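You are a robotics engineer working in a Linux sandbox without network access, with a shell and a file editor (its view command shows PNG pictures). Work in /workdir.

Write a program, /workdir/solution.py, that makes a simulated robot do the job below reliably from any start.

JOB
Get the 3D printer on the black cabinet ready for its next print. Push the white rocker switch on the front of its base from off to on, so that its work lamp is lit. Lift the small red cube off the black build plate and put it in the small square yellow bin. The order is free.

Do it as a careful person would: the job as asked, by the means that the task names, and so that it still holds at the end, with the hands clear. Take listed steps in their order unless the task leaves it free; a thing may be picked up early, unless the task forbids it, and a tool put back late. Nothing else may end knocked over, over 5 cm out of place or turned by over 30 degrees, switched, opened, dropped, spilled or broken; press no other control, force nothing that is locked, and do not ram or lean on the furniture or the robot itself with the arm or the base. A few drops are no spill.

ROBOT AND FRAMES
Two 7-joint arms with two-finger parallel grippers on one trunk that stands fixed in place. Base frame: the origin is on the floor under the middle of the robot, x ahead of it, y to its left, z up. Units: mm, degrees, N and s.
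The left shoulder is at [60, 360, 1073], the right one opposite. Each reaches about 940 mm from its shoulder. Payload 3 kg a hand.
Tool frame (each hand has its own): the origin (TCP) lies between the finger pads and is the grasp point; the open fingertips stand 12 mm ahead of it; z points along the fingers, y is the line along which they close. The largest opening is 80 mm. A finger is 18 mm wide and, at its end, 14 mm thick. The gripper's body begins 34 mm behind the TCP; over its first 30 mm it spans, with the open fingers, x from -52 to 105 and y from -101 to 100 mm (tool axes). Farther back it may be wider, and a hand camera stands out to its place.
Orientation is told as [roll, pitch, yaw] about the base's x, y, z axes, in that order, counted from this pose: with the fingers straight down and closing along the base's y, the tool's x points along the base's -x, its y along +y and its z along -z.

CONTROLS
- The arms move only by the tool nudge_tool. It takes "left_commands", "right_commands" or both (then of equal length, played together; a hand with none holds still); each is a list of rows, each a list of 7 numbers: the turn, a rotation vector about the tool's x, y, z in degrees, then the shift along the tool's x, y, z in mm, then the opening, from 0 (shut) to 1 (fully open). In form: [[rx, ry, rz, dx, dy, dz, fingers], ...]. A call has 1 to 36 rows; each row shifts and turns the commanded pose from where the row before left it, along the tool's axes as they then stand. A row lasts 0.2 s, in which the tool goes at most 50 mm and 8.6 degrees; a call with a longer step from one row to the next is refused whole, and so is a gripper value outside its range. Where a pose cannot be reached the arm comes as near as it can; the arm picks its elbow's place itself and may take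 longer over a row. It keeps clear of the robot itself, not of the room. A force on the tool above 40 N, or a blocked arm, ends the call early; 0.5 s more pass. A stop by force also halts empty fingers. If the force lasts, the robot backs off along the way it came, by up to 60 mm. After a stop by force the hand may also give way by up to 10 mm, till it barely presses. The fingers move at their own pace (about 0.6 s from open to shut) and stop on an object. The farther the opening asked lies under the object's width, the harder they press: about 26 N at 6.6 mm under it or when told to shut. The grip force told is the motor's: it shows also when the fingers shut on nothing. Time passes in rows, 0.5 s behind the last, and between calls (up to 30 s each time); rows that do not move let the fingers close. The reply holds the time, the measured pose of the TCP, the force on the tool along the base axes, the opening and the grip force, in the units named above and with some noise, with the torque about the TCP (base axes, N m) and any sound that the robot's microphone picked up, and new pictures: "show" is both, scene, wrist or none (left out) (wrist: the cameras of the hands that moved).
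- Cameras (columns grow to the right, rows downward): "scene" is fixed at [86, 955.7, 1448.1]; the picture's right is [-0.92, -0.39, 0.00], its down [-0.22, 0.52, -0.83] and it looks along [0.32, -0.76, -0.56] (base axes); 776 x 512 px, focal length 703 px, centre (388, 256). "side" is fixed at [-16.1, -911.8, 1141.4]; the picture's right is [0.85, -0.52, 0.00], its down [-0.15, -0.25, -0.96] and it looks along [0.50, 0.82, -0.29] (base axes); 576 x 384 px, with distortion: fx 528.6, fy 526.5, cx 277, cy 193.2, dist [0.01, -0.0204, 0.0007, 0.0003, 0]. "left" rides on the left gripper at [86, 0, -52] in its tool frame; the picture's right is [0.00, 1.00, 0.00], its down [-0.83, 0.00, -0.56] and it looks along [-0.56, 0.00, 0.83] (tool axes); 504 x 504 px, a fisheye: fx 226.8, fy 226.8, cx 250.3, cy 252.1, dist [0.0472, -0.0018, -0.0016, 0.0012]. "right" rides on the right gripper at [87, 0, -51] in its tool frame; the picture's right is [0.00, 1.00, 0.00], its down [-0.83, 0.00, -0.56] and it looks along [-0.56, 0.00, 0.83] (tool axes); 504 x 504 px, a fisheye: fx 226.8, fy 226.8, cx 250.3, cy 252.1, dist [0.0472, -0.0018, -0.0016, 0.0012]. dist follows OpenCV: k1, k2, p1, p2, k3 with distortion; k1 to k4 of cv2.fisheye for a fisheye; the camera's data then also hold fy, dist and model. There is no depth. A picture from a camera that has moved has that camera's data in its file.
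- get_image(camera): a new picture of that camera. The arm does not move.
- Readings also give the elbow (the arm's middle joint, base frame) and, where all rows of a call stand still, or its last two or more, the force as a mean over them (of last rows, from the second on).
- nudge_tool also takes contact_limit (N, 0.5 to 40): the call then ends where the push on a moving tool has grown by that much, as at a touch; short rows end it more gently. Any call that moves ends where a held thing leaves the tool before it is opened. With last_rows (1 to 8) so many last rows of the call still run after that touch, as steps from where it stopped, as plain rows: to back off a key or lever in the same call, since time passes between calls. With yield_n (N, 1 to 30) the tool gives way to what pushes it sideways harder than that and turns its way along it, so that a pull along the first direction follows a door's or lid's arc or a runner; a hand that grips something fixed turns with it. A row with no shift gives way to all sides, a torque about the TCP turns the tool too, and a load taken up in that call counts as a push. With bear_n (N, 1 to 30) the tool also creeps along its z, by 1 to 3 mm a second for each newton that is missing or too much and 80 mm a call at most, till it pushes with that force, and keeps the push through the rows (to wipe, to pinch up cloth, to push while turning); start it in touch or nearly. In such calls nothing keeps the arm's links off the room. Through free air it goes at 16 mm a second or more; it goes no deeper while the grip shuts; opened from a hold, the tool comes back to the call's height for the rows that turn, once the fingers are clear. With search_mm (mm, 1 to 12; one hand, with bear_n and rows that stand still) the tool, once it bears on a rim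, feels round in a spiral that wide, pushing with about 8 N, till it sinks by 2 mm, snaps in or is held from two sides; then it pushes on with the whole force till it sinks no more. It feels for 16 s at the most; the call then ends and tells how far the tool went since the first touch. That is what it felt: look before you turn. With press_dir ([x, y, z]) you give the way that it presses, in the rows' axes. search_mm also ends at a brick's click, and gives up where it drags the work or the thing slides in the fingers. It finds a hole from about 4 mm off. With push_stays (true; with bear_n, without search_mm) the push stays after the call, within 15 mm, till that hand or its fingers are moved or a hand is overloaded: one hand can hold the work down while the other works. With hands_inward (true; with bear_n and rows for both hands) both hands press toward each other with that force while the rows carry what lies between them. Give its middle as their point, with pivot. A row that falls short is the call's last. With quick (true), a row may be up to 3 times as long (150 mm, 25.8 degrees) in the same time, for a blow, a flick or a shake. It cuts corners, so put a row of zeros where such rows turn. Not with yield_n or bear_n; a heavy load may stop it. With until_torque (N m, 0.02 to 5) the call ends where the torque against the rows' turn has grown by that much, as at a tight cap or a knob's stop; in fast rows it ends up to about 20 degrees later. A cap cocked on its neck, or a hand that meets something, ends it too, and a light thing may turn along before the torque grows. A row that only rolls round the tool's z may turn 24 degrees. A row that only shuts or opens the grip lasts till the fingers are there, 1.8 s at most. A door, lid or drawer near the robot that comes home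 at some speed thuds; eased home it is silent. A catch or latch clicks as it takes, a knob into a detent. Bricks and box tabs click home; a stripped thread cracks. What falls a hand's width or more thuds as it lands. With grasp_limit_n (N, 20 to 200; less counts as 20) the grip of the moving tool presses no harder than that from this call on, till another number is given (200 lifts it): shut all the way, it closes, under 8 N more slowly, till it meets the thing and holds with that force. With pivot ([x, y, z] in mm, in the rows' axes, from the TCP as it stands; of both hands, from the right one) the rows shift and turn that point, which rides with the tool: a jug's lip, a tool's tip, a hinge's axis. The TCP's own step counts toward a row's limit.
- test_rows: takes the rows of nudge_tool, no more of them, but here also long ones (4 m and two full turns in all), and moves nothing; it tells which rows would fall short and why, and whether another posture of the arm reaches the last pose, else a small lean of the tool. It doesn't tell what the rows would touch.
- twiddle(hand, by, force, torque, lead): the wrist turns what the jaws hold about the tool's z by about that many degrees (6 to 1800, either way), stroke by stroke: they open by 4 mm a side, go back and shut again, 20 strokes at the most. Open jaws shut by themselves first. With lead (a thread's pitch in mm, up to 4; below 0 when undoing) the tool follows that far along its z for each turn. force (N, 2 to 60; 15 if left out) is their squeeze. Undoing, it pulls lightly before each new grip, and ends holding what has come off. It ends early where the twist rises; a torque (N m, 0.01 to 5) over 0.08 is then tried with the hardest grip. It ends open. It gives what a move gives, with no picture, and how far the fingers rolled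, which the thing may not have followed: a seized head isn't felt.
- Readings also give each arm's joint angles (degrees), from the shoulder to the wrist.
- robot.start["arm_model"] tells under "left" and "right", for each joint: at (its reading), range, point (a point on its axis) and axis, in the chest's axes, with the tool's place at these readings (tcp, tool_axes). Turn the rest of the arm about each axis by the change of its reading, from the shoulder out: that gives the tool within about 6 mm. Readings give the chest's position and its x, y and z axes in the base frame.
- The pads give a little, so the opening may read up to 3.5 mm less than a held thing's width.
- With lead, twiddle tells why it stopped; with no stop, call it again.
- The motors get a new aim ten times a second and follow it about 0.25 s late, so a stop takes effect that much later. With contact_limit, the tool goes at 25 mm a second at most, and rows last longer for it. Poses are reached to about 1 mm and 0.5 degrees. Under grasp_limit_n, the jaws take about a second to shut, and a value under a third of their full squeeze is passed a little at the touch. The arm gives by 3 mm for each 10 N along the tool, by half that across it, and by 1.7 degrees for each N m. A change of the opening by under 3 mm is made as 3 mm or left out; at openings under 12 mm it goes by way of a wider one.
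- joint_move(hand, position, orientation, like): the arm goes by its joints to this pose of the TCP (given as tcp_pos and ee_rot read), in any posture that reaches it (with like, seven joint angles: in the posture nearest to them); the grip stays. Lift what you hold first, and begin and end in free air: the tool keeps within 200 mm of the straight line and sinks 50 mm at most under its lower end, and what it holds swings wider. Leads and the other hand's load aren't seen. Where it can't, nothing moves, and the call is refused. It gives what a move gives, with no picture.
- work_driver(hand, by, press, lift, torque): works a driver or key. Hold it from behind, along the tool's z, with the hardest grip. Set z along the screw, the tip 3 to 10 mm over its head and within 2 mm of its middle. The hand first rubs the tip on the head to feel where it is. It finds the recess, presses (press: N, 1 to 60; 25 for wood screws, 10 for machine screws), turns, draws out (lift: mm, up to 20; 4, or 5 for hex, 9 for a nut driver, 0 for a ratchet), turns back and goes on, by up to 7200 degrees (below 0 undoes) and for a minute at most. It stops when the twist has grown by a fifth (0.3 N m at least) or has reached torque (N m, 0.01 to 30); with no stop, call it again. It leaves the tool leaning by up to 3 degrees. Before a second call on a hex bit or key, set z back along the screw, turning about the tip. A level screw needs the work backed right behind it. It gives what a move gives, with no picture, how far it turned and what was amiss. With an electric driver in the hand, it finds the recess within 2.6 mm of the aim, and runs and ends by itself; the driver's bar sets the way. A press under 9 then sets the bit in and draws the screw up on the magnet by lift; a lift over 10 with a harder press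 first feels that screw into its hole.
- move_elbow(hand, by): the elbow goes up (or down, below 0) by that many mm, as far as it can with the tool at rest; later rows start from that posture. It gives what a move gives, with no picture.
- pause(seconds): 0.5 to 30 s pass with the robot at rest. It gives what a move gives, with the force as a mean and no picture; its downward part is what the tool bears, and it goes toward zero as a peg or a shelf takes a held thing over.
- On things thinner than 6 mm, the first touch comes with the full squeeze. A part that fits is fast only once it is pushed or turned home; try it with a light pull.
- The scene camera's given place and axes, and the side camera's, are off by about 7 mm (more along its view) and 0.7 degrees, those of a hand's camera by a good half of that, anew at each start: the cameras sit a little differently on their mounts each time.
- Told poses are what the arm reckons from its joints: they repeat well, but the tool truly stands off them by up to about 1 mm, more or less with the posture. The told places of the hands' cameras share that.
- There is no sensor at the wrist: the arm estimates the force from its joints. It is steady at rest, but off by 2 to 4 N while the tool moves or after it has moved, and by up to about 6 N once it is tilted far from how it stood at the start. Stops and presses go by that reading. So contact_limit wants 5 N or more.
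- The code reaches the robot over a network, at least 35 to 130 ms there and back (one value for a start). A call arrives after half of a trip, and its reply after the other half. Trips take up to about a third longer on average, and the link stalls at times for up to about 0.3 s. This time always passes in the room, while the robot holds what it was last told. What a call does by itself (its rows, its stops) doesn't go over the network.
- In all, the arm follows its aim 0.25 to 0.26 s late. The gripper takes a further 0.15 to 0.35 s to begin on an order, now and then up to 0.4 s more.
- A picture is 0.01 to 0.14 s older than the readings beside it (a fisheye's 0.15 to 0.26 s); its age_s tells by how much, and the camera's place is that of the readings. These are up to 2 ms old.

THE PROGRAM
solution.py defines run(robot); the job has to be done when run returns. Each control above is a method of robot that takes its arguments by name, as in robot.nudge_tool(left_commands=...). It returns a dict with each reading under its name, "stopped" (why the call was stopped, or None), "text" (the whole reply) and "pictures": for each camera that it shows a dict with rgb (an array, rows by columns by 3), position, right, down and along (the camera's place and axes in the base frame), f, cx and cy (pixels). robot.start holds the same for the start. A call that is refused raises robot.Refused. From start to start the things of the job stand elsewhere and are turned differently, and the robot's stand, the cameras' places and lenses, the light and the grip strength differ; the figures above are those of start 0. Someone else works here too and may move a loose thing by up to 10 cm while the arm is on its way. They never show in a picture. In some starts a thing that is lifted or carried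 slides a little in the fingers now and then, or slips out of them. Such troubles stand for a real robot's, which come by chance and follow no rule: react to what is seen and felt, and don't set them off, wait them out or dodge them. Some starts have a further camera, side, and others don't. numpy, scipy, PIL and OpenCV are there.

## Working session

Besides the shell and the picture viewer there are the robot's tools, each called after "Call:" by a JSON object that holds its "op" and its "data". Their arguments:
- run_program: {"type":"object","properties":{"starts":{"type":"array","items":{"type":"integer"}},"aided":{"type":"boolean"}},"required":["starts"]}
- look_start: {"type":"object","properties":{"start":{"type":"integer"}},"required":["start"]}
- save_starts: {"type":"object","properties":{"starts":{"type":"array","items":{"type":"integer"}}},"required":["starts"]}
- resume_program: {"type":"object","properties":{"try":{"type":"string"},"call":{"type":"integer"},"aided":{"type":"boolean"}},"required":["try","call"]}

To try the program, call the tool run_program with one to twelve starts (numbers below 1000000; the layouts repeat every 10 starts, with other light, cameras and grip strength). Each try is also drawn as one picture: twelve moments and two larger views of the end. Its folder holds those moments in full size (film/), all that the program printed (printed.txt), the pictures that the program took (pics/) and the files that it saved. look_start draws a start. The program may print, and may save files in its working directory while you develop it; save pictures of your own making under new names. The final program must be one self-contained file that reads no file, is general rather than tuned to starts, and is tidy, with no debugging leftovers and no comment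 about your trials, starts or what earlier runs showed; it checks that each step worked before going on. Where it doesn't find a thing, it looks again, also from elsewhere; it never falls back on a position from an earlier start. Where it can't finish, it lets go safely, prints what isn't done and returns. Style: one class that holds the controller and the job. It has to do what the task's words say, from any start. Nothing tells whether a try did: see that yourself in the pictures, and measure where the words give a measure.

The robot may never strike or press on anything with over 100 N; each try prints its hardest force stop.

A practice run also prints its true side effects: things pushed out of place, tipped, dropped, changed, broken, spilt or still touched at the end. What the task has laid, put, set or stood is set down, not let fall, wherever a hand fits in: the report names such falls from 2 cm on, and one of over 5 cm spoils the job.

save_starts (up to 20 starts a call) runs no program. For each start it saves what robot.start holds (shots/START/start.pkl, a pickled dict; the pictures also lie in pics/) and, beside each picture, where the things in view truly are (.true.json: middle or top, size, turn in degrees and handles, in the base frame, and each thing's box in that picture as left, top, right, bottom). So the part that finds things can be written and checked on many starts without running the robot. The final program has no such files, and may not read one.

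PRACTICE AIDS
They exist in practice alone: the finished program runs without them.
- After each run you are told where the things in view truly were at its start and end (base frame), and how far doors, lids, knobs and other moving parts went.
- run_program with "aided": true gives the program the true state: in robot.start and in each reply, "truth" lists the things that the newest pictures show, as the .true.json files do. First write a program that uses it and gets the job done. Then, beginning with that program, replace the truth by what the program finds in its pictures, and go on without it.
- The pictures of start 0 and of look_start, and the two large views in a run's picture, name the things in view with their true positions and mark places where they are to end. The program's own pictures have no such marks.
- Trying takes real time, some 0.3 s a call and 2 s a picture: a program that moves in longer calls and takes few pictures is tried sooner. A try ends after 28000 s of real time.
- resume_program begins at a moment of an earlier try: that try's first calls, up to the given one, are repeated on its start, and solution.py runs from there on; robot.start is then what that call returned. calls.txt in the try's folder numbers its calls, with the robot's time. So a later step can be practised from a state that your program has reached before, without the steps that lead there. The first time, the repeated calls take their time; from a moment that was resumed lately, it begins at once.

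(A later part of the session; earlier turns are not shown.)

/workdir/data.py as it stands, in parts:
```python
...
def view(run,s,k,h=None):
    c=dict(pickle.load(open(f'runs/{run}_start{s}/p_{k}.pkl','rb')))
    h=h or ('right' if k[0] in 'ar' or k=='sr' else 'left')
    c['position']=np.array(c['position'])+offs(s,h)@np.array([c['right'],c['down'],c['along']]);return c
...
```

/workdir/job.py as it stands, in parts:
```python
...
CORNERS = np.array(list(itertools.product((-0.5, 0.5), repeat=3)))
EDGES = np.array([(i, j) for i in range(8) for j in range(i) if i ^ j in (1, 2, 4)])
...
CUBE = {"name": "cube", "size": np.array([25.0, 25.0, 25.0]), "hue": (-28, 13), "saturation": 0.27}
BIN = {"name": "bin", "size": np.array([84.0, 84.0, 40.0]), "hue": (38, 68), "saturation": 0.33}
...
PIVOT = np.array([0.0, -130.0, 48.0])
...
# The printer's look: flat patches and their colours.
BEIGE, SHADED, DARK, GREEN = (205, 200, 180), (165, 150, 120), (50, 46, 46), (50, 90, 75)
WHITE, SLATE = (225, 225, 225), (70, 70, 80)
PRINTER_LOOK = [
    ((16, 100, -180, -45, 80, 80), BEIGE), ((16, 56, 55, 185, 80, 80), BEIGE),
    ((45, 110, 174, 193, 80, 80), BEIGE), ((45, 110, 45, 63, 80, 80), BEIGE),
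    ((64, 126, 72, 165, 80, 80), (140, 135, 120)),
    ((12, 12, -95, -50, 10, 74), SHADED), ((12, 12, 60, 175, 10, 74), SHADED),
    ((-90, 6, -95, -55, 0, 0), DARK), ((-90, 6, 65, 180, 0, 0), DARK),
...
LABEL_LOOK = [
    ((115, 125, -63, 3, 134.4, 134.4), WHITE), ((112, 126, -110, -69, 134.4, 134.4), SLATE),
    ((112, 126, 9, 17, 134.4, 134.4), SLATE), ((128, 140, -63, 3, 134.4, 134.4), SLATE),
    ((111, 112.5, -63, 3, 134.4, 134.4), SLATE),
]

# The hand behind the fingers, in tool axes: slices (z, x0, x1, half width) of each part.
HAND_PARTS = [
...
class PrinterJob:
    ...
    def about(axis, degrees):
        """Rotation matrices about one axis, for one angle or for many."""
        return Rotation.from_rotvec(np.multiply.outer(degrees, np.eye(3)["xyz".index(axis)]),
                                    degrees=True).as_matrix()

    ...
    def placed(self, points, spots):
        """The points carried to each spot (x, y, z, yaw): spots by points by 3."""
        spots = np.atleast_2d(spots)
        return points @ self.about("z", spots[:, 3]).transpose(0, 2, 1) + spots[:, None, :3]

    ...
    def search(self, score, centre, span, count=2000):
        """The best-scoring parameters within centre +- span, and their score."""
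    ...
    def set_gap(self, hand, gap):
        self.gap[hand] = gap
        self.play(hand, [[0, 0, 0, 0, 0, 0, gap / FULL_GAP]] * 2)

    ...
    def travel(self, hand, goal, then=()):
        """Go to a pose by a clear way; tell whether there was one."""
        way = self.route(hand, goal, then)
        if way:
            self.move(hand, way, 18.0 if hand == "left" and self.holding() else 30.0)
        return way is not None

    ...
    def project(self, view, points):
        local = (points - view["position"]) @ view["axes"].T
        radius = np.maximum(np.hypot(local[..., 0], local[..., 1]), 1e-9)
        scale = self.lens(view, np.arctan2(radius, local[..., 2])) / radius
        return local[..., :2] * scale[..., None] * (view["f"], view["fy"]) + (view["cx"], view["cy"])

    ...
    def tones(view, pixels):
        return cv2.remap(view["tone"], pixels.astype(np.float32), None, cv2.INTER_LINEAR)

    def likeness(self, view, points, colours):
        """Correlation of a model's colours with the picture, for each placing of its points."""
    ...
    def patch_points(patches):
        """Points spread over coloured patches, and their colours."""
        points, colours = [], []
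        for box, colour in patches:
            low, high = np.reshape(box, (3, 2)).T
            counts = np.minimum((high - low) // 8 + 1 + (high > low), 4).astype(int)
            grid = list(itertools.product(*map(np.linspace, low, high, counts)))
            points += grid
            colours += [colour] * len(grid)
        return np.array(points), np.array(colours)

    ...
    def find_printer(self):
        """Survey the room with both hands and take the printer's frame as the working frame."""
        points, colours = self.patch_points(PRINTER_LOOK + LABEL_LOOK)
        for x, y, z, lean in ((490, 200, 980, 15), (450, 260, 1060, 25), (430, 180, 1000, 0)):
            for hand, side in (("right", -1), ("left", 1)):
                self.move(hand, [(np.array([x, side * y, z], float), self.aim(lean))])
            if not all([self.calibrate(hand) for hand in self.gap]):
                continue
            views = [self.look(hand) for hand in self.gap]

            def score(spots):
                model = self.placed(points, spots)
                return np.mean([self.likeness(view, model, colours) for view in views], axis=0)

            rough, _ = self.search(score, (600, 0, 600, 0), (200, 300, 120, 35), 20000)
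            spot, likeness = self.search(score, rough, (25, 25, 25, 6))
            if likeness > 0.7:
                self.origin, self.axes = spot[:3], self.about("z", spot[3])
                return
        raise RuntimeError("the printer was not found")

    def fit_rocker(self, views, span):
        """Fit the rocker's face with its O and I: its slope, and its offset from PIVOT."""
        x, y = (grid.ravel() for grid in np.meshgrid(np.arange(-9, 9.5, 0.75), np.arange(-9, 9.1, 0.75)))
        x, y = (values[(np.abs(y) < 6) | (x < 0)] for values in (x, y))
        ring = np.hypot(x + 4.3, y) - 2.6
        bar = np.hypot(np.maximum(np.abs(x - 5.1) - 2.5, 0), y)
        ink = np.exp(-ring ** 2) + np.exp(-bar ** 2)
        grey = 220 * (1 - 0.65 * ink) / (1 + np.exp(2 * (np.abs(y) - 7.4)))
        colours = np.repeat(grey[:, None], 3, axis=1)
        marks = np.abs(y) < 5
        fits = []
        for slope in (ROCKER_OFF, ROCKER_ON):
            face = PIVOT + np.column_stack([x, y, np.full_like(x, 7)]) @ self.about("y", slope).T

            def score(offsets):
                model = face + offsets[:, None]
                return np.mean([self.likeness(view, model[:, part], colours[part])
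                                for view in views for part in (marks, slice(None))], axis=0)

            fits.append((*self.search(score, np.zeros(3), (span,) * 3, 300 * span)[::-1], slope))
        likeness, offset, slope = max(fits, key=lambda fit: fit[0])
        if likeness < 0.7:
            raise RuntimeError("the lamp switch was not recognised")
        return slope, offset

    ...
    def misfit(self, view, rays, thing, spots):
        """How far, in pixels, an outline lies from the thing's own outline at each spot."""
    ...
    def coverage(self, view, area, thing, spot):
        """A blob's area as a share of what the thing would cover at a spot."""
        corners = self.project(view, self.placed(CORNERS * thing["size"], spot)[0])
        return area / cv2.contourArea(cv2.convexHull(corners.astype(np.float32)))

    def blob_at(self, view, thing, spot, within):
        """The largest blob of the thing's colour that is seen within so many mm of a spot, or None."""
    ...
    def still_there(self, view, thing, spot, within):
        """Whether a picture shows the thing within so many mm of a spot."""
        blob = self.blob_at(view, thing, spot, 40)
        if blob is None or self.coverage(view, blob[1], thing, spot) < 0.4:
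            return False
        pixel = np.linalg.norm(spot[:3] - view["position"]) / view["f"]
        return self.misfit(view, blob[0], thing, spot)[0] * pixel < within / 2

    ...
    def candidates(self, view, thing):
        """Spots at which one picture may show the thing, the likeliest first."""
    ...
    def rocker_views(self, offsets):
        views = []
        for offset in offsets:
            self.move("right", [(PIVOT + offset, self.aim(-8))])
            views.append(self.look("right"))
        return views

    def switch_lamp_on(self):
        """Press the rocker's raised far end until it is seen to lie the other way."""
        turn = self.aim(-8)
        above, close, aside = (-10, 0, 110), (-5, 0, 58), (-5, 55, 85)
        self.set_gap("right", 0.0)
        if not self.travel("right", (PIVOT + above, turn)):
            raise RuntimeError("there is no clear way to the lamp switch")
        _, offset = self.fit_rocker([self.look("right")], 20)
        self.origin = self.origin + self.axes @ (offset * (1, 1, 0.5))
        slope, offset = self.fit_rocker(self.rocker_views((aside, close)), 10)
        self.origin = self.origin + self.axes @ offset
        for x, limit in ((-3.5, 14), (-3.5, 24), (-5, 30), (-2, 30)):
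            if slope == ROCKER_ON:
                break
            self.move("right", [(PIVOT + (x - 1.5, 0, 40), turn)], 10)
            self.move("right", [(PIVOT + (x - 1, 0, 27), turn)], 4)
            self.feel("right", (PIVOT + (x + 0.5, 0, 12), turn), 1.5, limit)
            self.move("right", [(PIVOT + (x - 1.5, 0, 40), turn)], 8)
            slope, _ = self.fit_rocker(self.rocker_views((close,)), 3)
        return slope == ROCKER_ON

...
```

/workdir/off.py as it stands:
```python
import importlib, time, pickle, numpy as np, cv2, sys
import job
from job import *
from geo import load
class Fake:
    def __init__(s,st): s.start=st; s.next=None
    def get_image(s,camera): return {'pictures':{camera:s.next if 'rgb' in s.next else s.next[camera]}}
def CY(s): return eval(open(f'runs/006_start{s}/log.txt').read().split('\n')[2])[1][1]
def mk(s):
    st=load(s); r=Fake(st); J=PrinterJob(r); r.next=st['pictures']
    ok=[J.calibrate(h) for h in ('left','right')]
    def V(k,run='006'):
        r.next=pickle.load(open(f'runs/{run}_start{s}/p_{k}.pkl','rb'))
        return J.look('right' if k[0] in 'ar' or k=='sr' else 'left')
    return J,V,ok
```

```bash
cd /workdir; python - <<'E'
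s=open('job.py').read()
s=s.replace("""        ring = np.hypot(x + 4.3, y) - 2.6
        bar = np.hypot(np.maximum(np.abs(x - 5.1) - 2.5, 0), y)
        ink = np.exp(-ring ** 2) + np.exp(-bar ** 2)
        grey = 220 * (1 - 0.65 * ink) / (1 + np.exp(2 * (np.abs(y) - 7.4)))
""","""        ring = np.hypot(x + 4.25, y) - 2.35
        bar = np.hypot(np.maximum(np.abs(x - 5.5) - 2.45, 0), y)
        ink = np.exp(-ring ** 2) + np.exp(-bar ** 2)
        grey = 20 + 200 * (1 - 0.4 * ink) / (1 + np.exp(2.5 * (np.abs(y) - 6.85)))
""")
s=s.replace("""        local = (points - view["position"]) @ view["axes"].T
""","""        local = ((points - view["position"]) @ view["axes"].T).astype(np.float32)
""")
open('job.py','w').write(s)
E
cat > t9.py <<'E'
from off import *
np.set_printoptions(precision=1,suppress=True,linewidth=200)
acc={}
for s in range(2,10):
    J,V,ok=mk(s);J.origin=np.array([576,CY(s),600.])
    for k in ('sl','sr'):
        v=V(k)
        for i,p in enumerate(PRINTER_LOOK+LABEL_LOOK):
            P,_=J.patch_points([p]);acc.setdefault((i,k),[]).append(J.tones(v,J.project(v,P[None]))[0])
for i,p in enumerate(PRINTER_LOOK+LABEL_LOOK):
    print(p,[ (np.exp(np.mean(acc[i,k],(0,1)))-25).round().astype(int).tolist() for k in ('sl','sr')],[round(float(np.std(np.mean(acc[i,k],2))),2) for k in ('sl','sr')])
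J,V,ok=mk(4);J.origin=np.array([576,CY(4),600.]);ims=[]
for k in ('sr','sl'):
    v=V(k);P,C=J.patch_points(PRINTER_LOOK+LABEL_LOOK);im=cv2.resize(v['rgb'][:,:,::-1],None,fx=3,fy=3,interpolation=cv2.INTER_CUBIC)
    for q in J.project(v,P): cv2.circle(im,tuple(((q+.5)*3).astype(int).tolist()),1,(255,0,255),-1)
    ims.append(im[300:950,600:1400] if k=='sr' else im[300:950,0:800])
cv2.imwrite('v/a.png',np.hstack(ims))
E
python t9.py
```

```text
((16, 100, -180, -45, 80, 80), (205, 200, 180)) [[168, 156, 135], [183, 167, 140]] [0.25, 0.15]
((16, 56, 55, 185, 80, 80), (205, 200, 180)) [[168, 153, 128], [170, 154, 129]] [0.19, 0.2]
((45, 110, 174, 193, 80, 80), (205, 200, 180)) [[189, 172, 144], [184, 161, 133]] [0.06, 0.2]
((45, 110, 45, 63, 80, 80), (205, 200, 180)) [[137, 121, 98], [126, 114, 93]] [0.14, 0.19]
((64, 126, 72, 165, 80, 80), (140, 135, 120)) [[120, 106, 84], [128, 112, 89]] [0.14, 0.18]
((12, 12, -95, -50, 10, 74), (165, 150, 120)) [[118, 111, 95], [102, 98, 80]] [0.37, 0.56]
((12, 12, 60, 175, 10, 74), (165, 150, 120)) [[85, 80, 64], [92, 84, 67]] [0.54, 0.47]
((-90, 6, -95, -55, 0, 0), (50, 46, 46)) [[101, 100, 88], [42, 36, 33]] [0.27, 0.28]
((-90, 6, 65, 180, 0, 0), (50, 46, 46)) [[34, 29, 26], [44, 37, 29]] [0.31, 0.23]
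((-110, -30, -190, -100, 0, 0), (50, 46, 46)) [[84, 78, 79], [52, 45, 42]] [0.51, 0.17]
((-8, 8, -150, -141, 45, 45), (50, 90, 75)) [[169, 167, 160], [45, 59, 50]] [0.25, 0.17]
((-8, 8, -119, -106, 45, 45), (50, 90, 75)) [[57, 64, 56], [38, 50, 39]] [0.26, 0.22]
((-8, 8, -135, -125, 55, 55), (225, 225, 225)) [[179, 174, 166], [176, 171, 164]] [0.22, 0.27]
((-48, -42, -28, 36, 110, 110), (50, 90, 75)) [[57, 70, 63], [42, 53, 44]] [0.2, 0.31]
((31, 38, -28, 36, 98, 98), (50, 90, 75)) [[73, 79, 65], [76, 79, 62]] [0.27, 0.19]
((-88, -80, -5, 13, 84, 84), (190, 140, 50)) [[169, 130, 70], [128, 87, 35]] [0.26, 0.35]
((0, 3, -224, -208, 50, 53), (220, 70, 70)) [[180, 115, 110], [214, 130, 127]] [0.21, 0.19]
((18, 21, -224, -208, 66, 69), (70, 200, 110)) [[126, 167, 129], [146, 197, 154]] [0.19, 0.17]
((0, 3, -262, -246, 50, 53), (225, 225, 225)) [[160, 151, 142], [180, 171, 161]] [0.24, 0.1]
((115, 125, -63, 3, 134.4, 134.4), (225, 225, 225)) [[84, 79, 78], [101, 89, 82]] [0.33, 0.37]
((112, 126, -110, -69, 134.4, 134.4), (70, 70, 80)) [[34, 27, 26], [40, 29, 24]] [0.19, 0.19]
((112, 126, 9, 17, 134.4, 134.4), (70, 70, 80)) [[35, 29, 28], [54, 39, 31]] [0.19, 0.22]
((128, 140, -63, 3, 134.4, 134.4), (70, 70, 80)) [[36, 30, 28], [66, 49, 39]] [0.13, 0.19]
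((111, 112.5, -63, 3, 134.4, 134.4), (70, 70, 80)) [[79, 73, 69], [70, 60, 53]] [0.25, 0.43]
```

View /workdir/v/a.png

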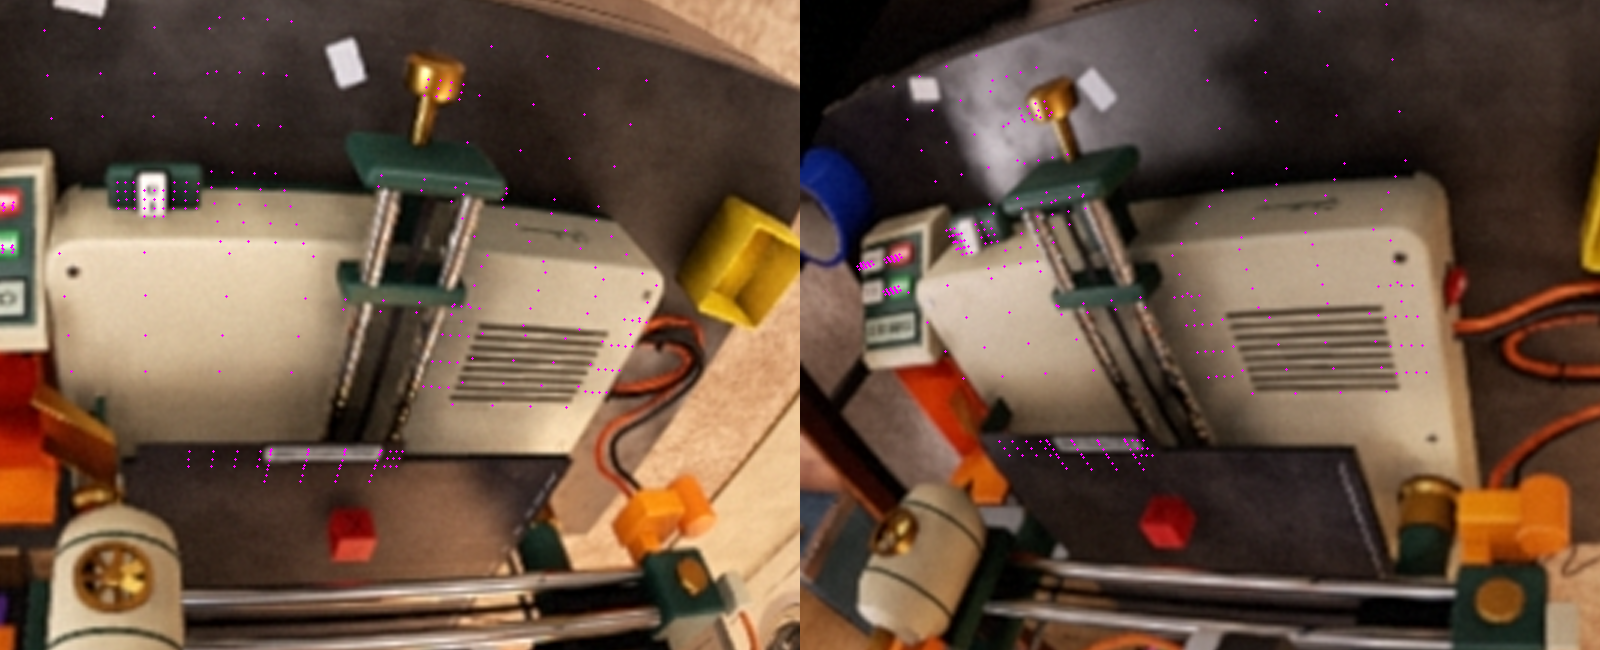

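```bash
cd /workdir; python - <<'E'
import re
s=open('job.py').read()
a=s.index("BEIGE, SHADED, DARK");b=s.index("# The hand behind")
s=s[:a]+'''BEIGE, SHADED, DARK, GREEN = (180, 165, 138), (130, 120, 95), (42, 36, 33), (48, 64, 53)
WHITE = (190, 185, 178)
PRINTER_LOOK = [
    ((18, 100, -180, -45, 80, 80), BEIGE), ((18, 56, 55, 180, 80, 80), BEIGE),
    ((45, 110, 176, 192, 80, 80), BEIGE), ((64, 126, 72, 165, 80, 80), SHADED),
    ((12, 12, -95, -50, 22, 70), SHADED), ((12, 12, 60, 175, 22, 30), SHADED),
    ((2, 8, -95, -60, 4, 4), DARK), ((2, 8, 65, 175, 4, 4), DARK),
    ((-90, -20, 65, 180, 0, 0), DARK), ((-110, -30, -190, -130, 0, 0), DARK),
    ((119, 125, 70, 140, 122, 122), BEIGE), ((130, 136, 70, 140, 132, 132), DARK),
    ((101, 107, -125, -60, 133, 133), BEIGE), ((113, 119, -125, -72, 134, 134), DARK),
    ((145, 170, -110, 130, 134, 134), DARK),
    ((-6, 6, -119, -107, 45, 45), GREEN), ((-6, 6, -134, -126, 55, 55), WHITE),
    ((-48, -42, -28, 36, 110, 110), GREEN), ((31, 38, -28, 36, 98, 98), GREEN),
    ((-88, -81, -2, 10, 82, 82), (160, 115, 50)),
    ((1, 1, -224, -208, 51, 51), (210, 110, 105)), ((19, 19, -224, -208, 67, 67), (125, 190, 135)),
    ((1, 1, -262, -246, 51, 51), WHITE),
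]
LABEL_LOOK = [
    ((115.5, 124.5, -62, 2, 134.4, 134.4), WHITE), ((113, 126, -110, -70, 134.4, 134.4), DARK),
    ((113, 126, 9, 16, 134.4, 134.4), DARK), ((128.5, 140, -62, 2, 134.4, 134.4), DARK),
    ((111.5, 111.5, -62, 2, 134.4, 134.4), DARK),
]

'''+s[b:]
s=s.replace("counts = np.minimum((high - low) // 8 + 1 + (high > low), 4).astype(int)","counts = np.minimum((high - low) // 8 + 1 + (high > low), (3, 6, 3)).astype(int)")
s=s.replace("self.patch_points(PRINTER_LOOK + LABEL_LOOK)","self.patch_points(PRINTER_LOOK)")
open('job.py','w').write(s)
E
cat > t7.py <<'E'
from off import *
np.set_printoptions(precision=1,suppress=True,linewidth=200)
for s in range(2,10):
    t=time.time();J,V,ok=mk(s);t1=time.time()
    points,colours=J.patch_points(PRINTER_LOOK);views=[V('sl'),V('sr')]
    def score(spots):
        model=J.placed(points,spots);return np.mean([J.likeness(v,model,colours) for v in views],axis=0)
    rough,l0=J.search(score,(600,0,600,0),(200,300,120,35),20000);spot,l=J.search(score,rough,(25,25,25,6));t2=time.time()
    tr=np.array([576,CY(s),600,0])
    # best score far from truth
    _,lw=J.search(lambda q:score(q)*(np.abs(q-tr)/[25,25,40,12]).max(1).__gt__(1),(600,0,600,0),(200,300,120,35),20000)
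    J.origin=spot[:3];J.axes=J.about('z',spot[3]);t2=time.time()
    sl0,o0=J.fit_rocker([V('a0')],20);J.origin=J.origin+J.axes@(o0*(1,1,.5))
    sl,o=J.fit_rocker([V('a0'),V('a1')],10);J.origin=J.origin+J.axes@o;t3=time.time()
    print(s,len(points),rough-tr,spot-tr,round(l,2),round(lw,2),'|',sl0,o0,sl,J.origin+J.axes@PIVOT-tr[:3]-PIVOT,np.array([t1-t,t2-t1,t3-t2]))
E
python t7.py
```

```text
2 288 [ 0.4 -0.3 -1.  -1. ] [ 0.5 -0.  -0.9 -1. ] 0.82 0.72 | 12.0 [-8.5 -0.4 15.1] -12.0 [-0.4 -0.1 -0. ] [0.2 4.1 6.9]
3 288 [ 2.7  2.  -0.5 -0.7] [ 2.8  2.1 -0.8 -0.8] 0.8 0.69 | -12.0 [ 0.1 -0.4  4.7] -12.0 [ 3.9  0.8 -5. ] [0.3 4.2 6.9]
4 288 [ 0.1  1.5 -6.2 -0.4] [-0.1  1.5 -6.  -0.4] 0.8 0.68 | -12.0 [ 2.7 -0.3  1.7] -12.0 [ 1.1  0.7 -3.2] [0.3 4.3 6.7]
5 288 [ 2.1 -3.3 -0.3 -0.6] [ 2.3 -3.4 -0.6 -0.6] 0.82 0.69 | -12.0 [1.  2.7 0.1] -12.0 [ 2.6 -0.5 -3.1] [0.3 4.3 6.3]
6 288 [ 2.9 -2.2  0.6 -0.8] [ 2.9 -2.2  0.4 -0.8] 0.79 0.68 | -12.0 [-0.5  1.7  3. ] -12.0 [ 3.2 -0.7 -4.5] [0.3 4.7 7.6]
7 288 [-1.6 -0.9 -1.2 -0.5] [-1.4 -1.1 -1.4 -0.5] 0.8 0.68 | -12.0 [ 1.2 -1.1  2.1] -12.0 [-4.  -1.4  6.2] [0.3 4.2 6.9]
8 288 [-1.4 -0.2 -4.6 -0.8] [-1.4 -0.2 -4.8 -0.8] 0.81 0.67 | 12.0 [-8.4  0.1 20. ] -12.0 [-1.6 -0.3  2. ] [0.3 4.3 8.2]
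9 288 [ 0.6  1.1 -2.6 -0.3] [ 0.6  1.2 -2.6 -0.3] 0.82 0.68 | -12.0 [ 2.4 -0.3  2.8] -12.0 [ 3.3  0.6 -2.7] [0.3 5.2 8.4]
```

```bash
cd /workdir; python - <<'E'
s=open('job.py').read()
a=s.index('        above, close, aside');b=s.index('        for x, limit in')
s=s[:a]+'''        left, right, close = (-5, 60, 75), (-5, -45, 75), (-5, 0, 58)
        self.set_gap("right", 0.0)
        if not self.travel("right", (PIVOT + (-10, 0, 100), turn)):
            raise RuntimeError("there is no clear way to the lamp switch")
        slope, offset = self.fit_rocker(self.rocker_views((right, left, close)), 15)
        self.origin = self.origin + self.axes @ offset
'''+s[b:]
open('job.py','w').write(s)
E
cat > t10.py <<'E'
from off import *
np.set_printoptions(precision=1,suppress=True,linewidth=220)
for s in range(2,10):
    J,V,ok=mk(s);J.origin=np.array([576,CY(s),600.])
    L=open(f'runs/006_start{s}/log.txt').read().split('\n');e=eval(L[2]);b=np.array([*(np.array(e[3])-J.origin),(e[4]+45)%90-45]);cu=np.array([187,0,147,0.])
    t=time.time()
    def d(x,y): r=x-y;r[3]=(r[3]+45)%90-45;return r
    print(s,'cand cube',[[d(c,cu) for c in J.candidates(V(k),CUBE)] for k in ('sl','l0','l2')],'\n  bin',[[d(c,b) for c in J.candidates(V(k),BIN)] for k in ('sl','l0','l5','l8')],round(time.time()-t,1))
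    for thing,tr,ks in ((CUBE,cu,('l0','l1')),(CUBE,cu,('l1','l2')),(BIN,b,('l5','l8'))):
        it=iter(ks);J.view_of=lambda *a:V(next(it));J.bed=0
        sg=[(v,*J.blob_at(v,thing,tr,40)) for v in map(V,ks)]
        spot,fit=J.search(lambda sp:-np.mean([J.misfit(v,r,thing,sp) for v,r,_ in sg],0),tr+[5,5,3,20],(35,25,15,50),5000)
        print('   ',thing['name'],ks,d(spot,tr),round(fit,2),[round(J.coverage(v,a,thing,spot),2) for v,_,a in sg],end='')
    print('\n   still',[J.still_there(V(k),BIN,b,w) for k,w in (('l6',7),('l7',12))],[round(float(J.misfit(v,J.blob_at(v,BIN,b,60)[0],BIN,b)[0]*np.linalg.norm(b[:3]-v['position'])/227),1) for v in (V('l6'),V('l7'))], 'inbin',[c-b for c in J.candidates(V('l8'),CUBE)])
E
python t10.py
```

```text
2 cand cube [[array([-1.5, -0.8,  0.9,  7.1]), array([ 74.4, -35.5, -53.5,   8.8])], [array([-0. , -2.5,  0.1,  0.2]), array([  50.9, -301.2, -133.5,  -25.7])], [array([ 6.2, -2. , -1.1, -7.7])]] 
  bin [[array([ 0.1, -3.1,  1. ,  0.6])], [array([ 2.9, -3.9,  0.3, -0.3])], [array([-1.7, -3. , -1. ,  0.7])], [array([-6.8,  1.8, -1. ,  2. ])]] 0.7
    cube ('l0', 'l1') [-2.4 -1.   1.7 -4.8] -0.36 [1.03, 0.98]    cube ('l1', 'l2') [ 1.2 -0.3  0.2  0.7] -0.31 [1.02, 0.97]    bin ('l5', 'l8') [-1.1 -1.6 -1.5  0.7] -1.89 [0.96, 0.99]
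   still [np.True_, np.True_] [1.3, 4.0] inbin []
3 cand cube [[array([-9. ,  3.2,  0.9,  7.3]), array([ 64.2, -55.5, -53.5,   2. ])], [array([ 2.1, -0.7,  0.9,  2.4]), array([ -35.1, -295.9, -134.7,   -3.7]), array([  44.7, -293.5, -133.5,  -14.3])], [array([ 5.3, -1.8,  0.7, -5. ])]] 
  bin [[array([ 0.5, -1.4,  0.9,  0. ])], [array([ 4.9, -1.7,  0.4,  0.5])], [array([-1.7, -1.3, -0.5, -0.3])], [array([-2. ,  0.9, -0.6, -0.3])]] 1.2
    cube ('l0', 'l1') [-1.4 -0.2  2.2  1.2] -0.34 [1.03, 1.05]    cube ('l1', 'l2') [-0.3  0.1  1.6  4.1] -0.4 [1.05, 0.96]    bin ('l5', 'l8') [-1.5  0.6 -0.3 -0.2] -0.62 [0.99, 1.0]
   still [np.True_, np.True_] [2.6, 4.0] inbin [array([-1.1,  3.1, -8.5, 21.2])]
4 cand cube [[array([-9.5, 10.9,  0.9,  6.8]), array([ 61.3, -46.9, -53.5,   2. ]), array([ -33.9, -307.5, -133.5,   -0.2])], [array([1.2, 1.9, 0.9, 0.1]), array([ -84.8, -144.7,    0.2,  -27.4]), array([  47.4, -285.2, -133.7,    5.3])], [array([-0.6,  0.6, -0.4, -0.6])]] 
  bin [[array([-2.1,  2.6, -0.5,  0.7])], [array([-0.9,  1.7,  0.8,  0.7])], [array([-0.3, -4. , -0.3,  0.5])], [array([ 0. , -1.3, -1. , -0.6])]] 0.9
    cube ('l0', 'l1') [ 0.3  2.6  1.3 -3.6] -0.32 [1.05, 1.01]    cube ('l1', 'l2') [ 3.6  2.  -0.8  7.7] -0.79 [1.02, 1.02]    bin ('l5', 'l8') [ 0.1 -1.8 -2.7  0.2] -0.77 [0.99, 1.01]
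   still [np.False_, np.False_] [4.2, 7.4] inbin [array([ 1.5, -2.7, -8.1, 25.4])]
5 cand cube [[array([-1.5, -3.1,  0.9,  5.8]), array([ 69.5, -51.5, -53.5,   9.2])], [array([ 0.7, -2.1,  0.9,  0. ]), array([  41.6, -287.9, -133.5,   -5. ])], [array([ 6.8, -0.7, -0.8, -0.6])]] 
  bin [[array([ 2.8, -2.2,  1. ,  0.4])], [array([ 4.7, -1.1,  1. , -0.7])], [array([ 0.8, -2.7, -1. , -0.4])], [array([ 0.8, -2.6, -0.9, -0.2])]] 0.6
    cube ('l0', 'l1') [-0.4 -1.5  1.3 -2.3] -0.29 [1.01, 0.98]    cube ('l1', 'l2') [ 2.3 -1.  -0.3 -0.8] -0.33 [1.0, 0.96]    bin ('l5', 'l8') [ 0.8 -2.8 -1.6 -0.4] -0.38 [1.01, 1.0]
   still [np.True_, np.True_] [2.7, 4.0] inbin [array([-1.4,  7.2, -8.4,  9.9])]
6 cand cube [[array([-5. , -0.8,  0.9,  2.4]), array([ 66.1, -62.6, -53.5,   5.6])], [array([-3.6, -1.7,  0.9,  0.5]), array([ -42.4, -301.3, -133.8,  -10.7]), array([  42.3, -293.9, -135.2,  -18. ])], [array([ 2.8, -1. , -0.6,  0. ])]] 
  bin [[array([-1.3, -3.9,  0.9,  0.6])], [array([ 0.6, -3.7,  0.7,  0. ])], [array([-0.4, -2. , -0.1,  0.1])], [array([-0.6, -1.4,  1. ,  0. ])]] 0.7
    cube ('l0', 'l1') [-4.5 -0.8  1.6 -1.8] -0.27 [1.02, 1.0]    cube ('l1', 'l2') [-1.  -0.3  0.2  2.2] -0.3 [1.03, 0.97]    bin ('l5', 'l8') [-0.4 -1.8  0.2  0. ] -0.39 [1.0, 1.01]
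   still [np.True_, np.True_] [2.6, 4.1] inbin [array([  0.6,  -6.2,  -8.5, -16. ])]
7 cand cube [[array([-5.5,  1.8,  0.9,  3.9]), array([ 67.9, -54.4, -53.5,   2. ])], [array([ 1.1, -1.1,  0.9,  2.4]), array([  46. , -290.3, -133.5,  -14.1])], [array([ 4.1, -1.1, -0.9,  0.1])]] 
  bin [[array([-1.7, -0.2,  1. ,  0. ])], [array([ 1.2, -2. ,  0.5,  0.4])], [array([ 0.6, -0.1, -0.7,  0.3])], [array([-0.9,  0.7, -0.8,  0. ])]] 1.0
    cube ('l0', 'l1') [-1.2 -0.5  1.5  0.2] -0.31 [1.02, 1.01]    cube ('l1', 'l2') [ 2.7 -0.2 -0.7  4.6] -0.32 [1.03, 1.0]    bin ('l5', 'l8') [-0.1  0.4 -1.   0.3] -0.64 [0.99, 1.0]
   still [np.True_, np.True_] [2.1, 3.7] inbin [array([  0.1,  -2.6,  -8.5, -22. ])]
8 cand cube [[array([-5.9,  2.2,  0.9,  6.2]), array([ 66.7, -48.2, -53.5,  10.2])], [array([-0.2, -1.5, -0.6, -0.5]), array([ -42.7, -298.8, -135.2,   -8. ]), array([ -69.1, -158.8,   -0.2,  -32.6]), array([  42.4, -289.2, -133.5,  -16.8])], [array([ 3.7, -0. , -0.1, -0.6])]] 
  bin [[array([-0.6, -0.1,  1. , -1.1])], [array([ 2.8,  0.1, -1. , -0.5])], [array([-1.6, -6.6, -1. , -0.7])], [array([ 0.1, -2.1, -1. , -0.7])]] 0.8
    cube ('l0', 'l1') [-2.  -0.4  0.7 -4.6] -0.35 [1.01, 0.99]    cube ('l1', 'l2') [-0.6  0.5  0.4 -0.1] -0.34 [1.0, 0.95]    bin ('l5', 'l8') [ 0.4 -3.  -0.7 -0.6] -0.81 [0.97, 0.99]
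   still [np.False_, np.False_] [3.7, 6.7] inbin [array([ 0.8, -3.6, -8.4, 45.7])]
9 cand cube [[array([-7.6,  3.4,  0.9,  7.6]), array([ 65.6, -45.5, -53.5,  11.3])], [array([-1.5,  0. , -0.2,  1.9]), array([ -43.7, -290.1, -135.5,   43.4]), array([  44.2, -286.2, -133.6,  -23. ])], [array([ 3.8, -0.8, -0.1, -3.9])]] 
  bin [[array([-1.4, -0.5,  1. , -0.7])], [array([ 0. ,  1.3,  1. , -0.5])], [array([-1.5, -3.1, -1. , -0.7])], [array([-0.7, -1.5, -0.3, -0.3])]] 0.7
    cube ('l0', 'l1') [-4.   0.3  2.   0.6] -0.24 [0.99, 0.99]    cube ('l1', 'l2') [ 0.6 -0.2  0.2 -0.3] -0.33 [1.04, 0.97]    bin ('l5', 'l8') [-0.9 -2.6 -1.8 -0.1] -0.57 [1.01, 1.02]
   still [np.True_, np.True_] [2.8, 5.6] inbin [array([-0.1, -3.6, -8.5, 11. ])]
```

```bash
cd /workdir; cat > t11.py <<'E'
from off import *
ims=[]
for s in (4,8,6):
    J,V,ok=mk(s);J.origin=np.array([576,CY(s),600.])
    L=open(f'runs/006_start{s}/log.txt').read().split('\n');e=eval(L[2]);b=np.array([*(np.array(e[3])-J.origin),(e[4]+45)%90-45])
    for k in ('l6','l7'):
        v=V(k);sc=2.2;im=cv2.resize(v['rgb'][:,:,::-1],None,fx=sc,fy=sc,interpolation=cv2.INTER_CUBIC)
        C=J.placed(CORNERS*BIN['size'],b)[0]
        for i,j in EDGES:
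            uv=(J.project(v,np.linspace(C[i],C[j],20))+.5)*sc;cv2.polylines(im,[uv.astype(np.int32)],False,(255,0,0),1,cv2.LINE_AA)
        r,a=J.blob_at(v,BIN,b,60)
        for q in J.project(v,v['position']+100*r): cv2.circle(im,tuple(((q+.5)*sc).astype(int).tolist()),2,(255,0,255),-1)
        ims.append(im[250:850,180:900])
cv2.imwrite('v/a.png',np.vstack([np.hstack(ims[i:i+2]) for i in (0,2)]))
E
python t11.py
```

```text
(no output)
```

View /workdir/v/a.png

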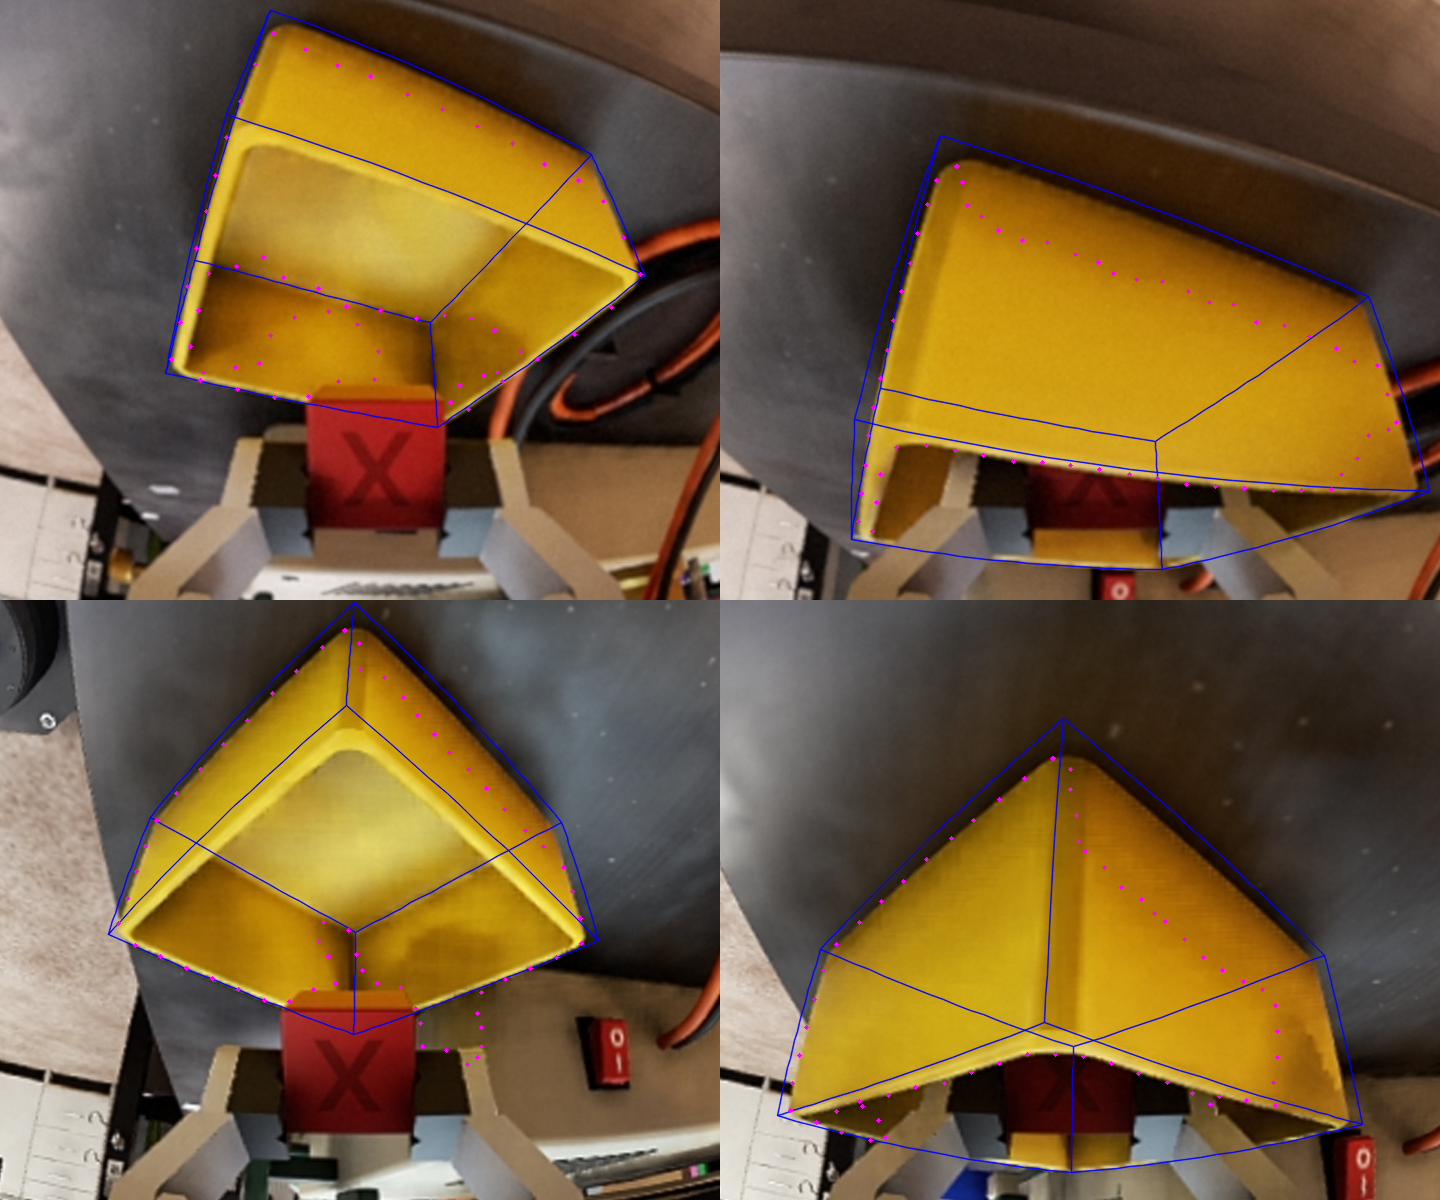

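```bash
cd /workdir; cat > t12.py <<'E'
from off import *
np.set_printoptions(precision=1,suppress=True,linewidth=220)
D=[]
for s in range(3,10):
    J,V,ok=mk(s);J.origin=np.array([576,CY(s),600.])
    L=open(f'runs/006_start{s}/log.txt').read().split('\n');e=eval(L[2]);b=np.array([*(np.array(e[3])-J.origin),(e[4]+45)%90-45])
    D.append((b,[V(k) for k in ('sl','l0','l5','l6','l7','l8')]))
for hue,sat in ((38,.33),(33,.5),(30,.5),(27,.5),(30,.58),(27,.58),(27,.65),(24,.6)):
    T=dict(BIN,hue=(hue,68),saturation=sat);M=[]
    for b,vs in D:
        M.append([J.misfit(v,J.blob_at(v,T,b,60)[0],T,b)[0]*np.linalg.norm(b[:3]-v['position'])/227 for v in vs])
    print(hue,sat,np.mean(M,0),np.max(M,0))
E
python t12.py
```

```text
38 0.33 [1.6 2.4 1.3 3.  5.  1. ] [2.6 5.6 2.1 4.2 7.4 1.4]
33 0.5 [1.9 2.5 1.2 2.  3.5 1.3] [2.8 5.6 1.8 3.9 5.1 2.4]
30 0.5 [2.1 2.5 1.4 2.7 4.2 1.3] [3.  5.6 3.3 6.8 7.8 2.5]
27 0.5 [2.5 2.5 2.4 3.2 5.3 1.3] [3.5 5.6 9.6 9.5 9.4 2.7]
30 0.58 [2.1 2.5 1.2 2.1 3.6 1.6] [3.1 5.6 1.7 3.6 5.1 2.6]
27 0.58 [2.2 2.5 1.3 1.9 3.9 1.6] [3.3 5.6 1.7 3.3 6.  2.7]
27 0.65 [2.1 2.8 3.2 1.9 4.4 2.9] [3.  5.5 5.3 2.6 6.2 5.9]
24 0.6 [2.2 2.6 1.3 1.9 4.3 1.7] [3.6 5.6 1.8 3.1 6.6 2.6]
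```

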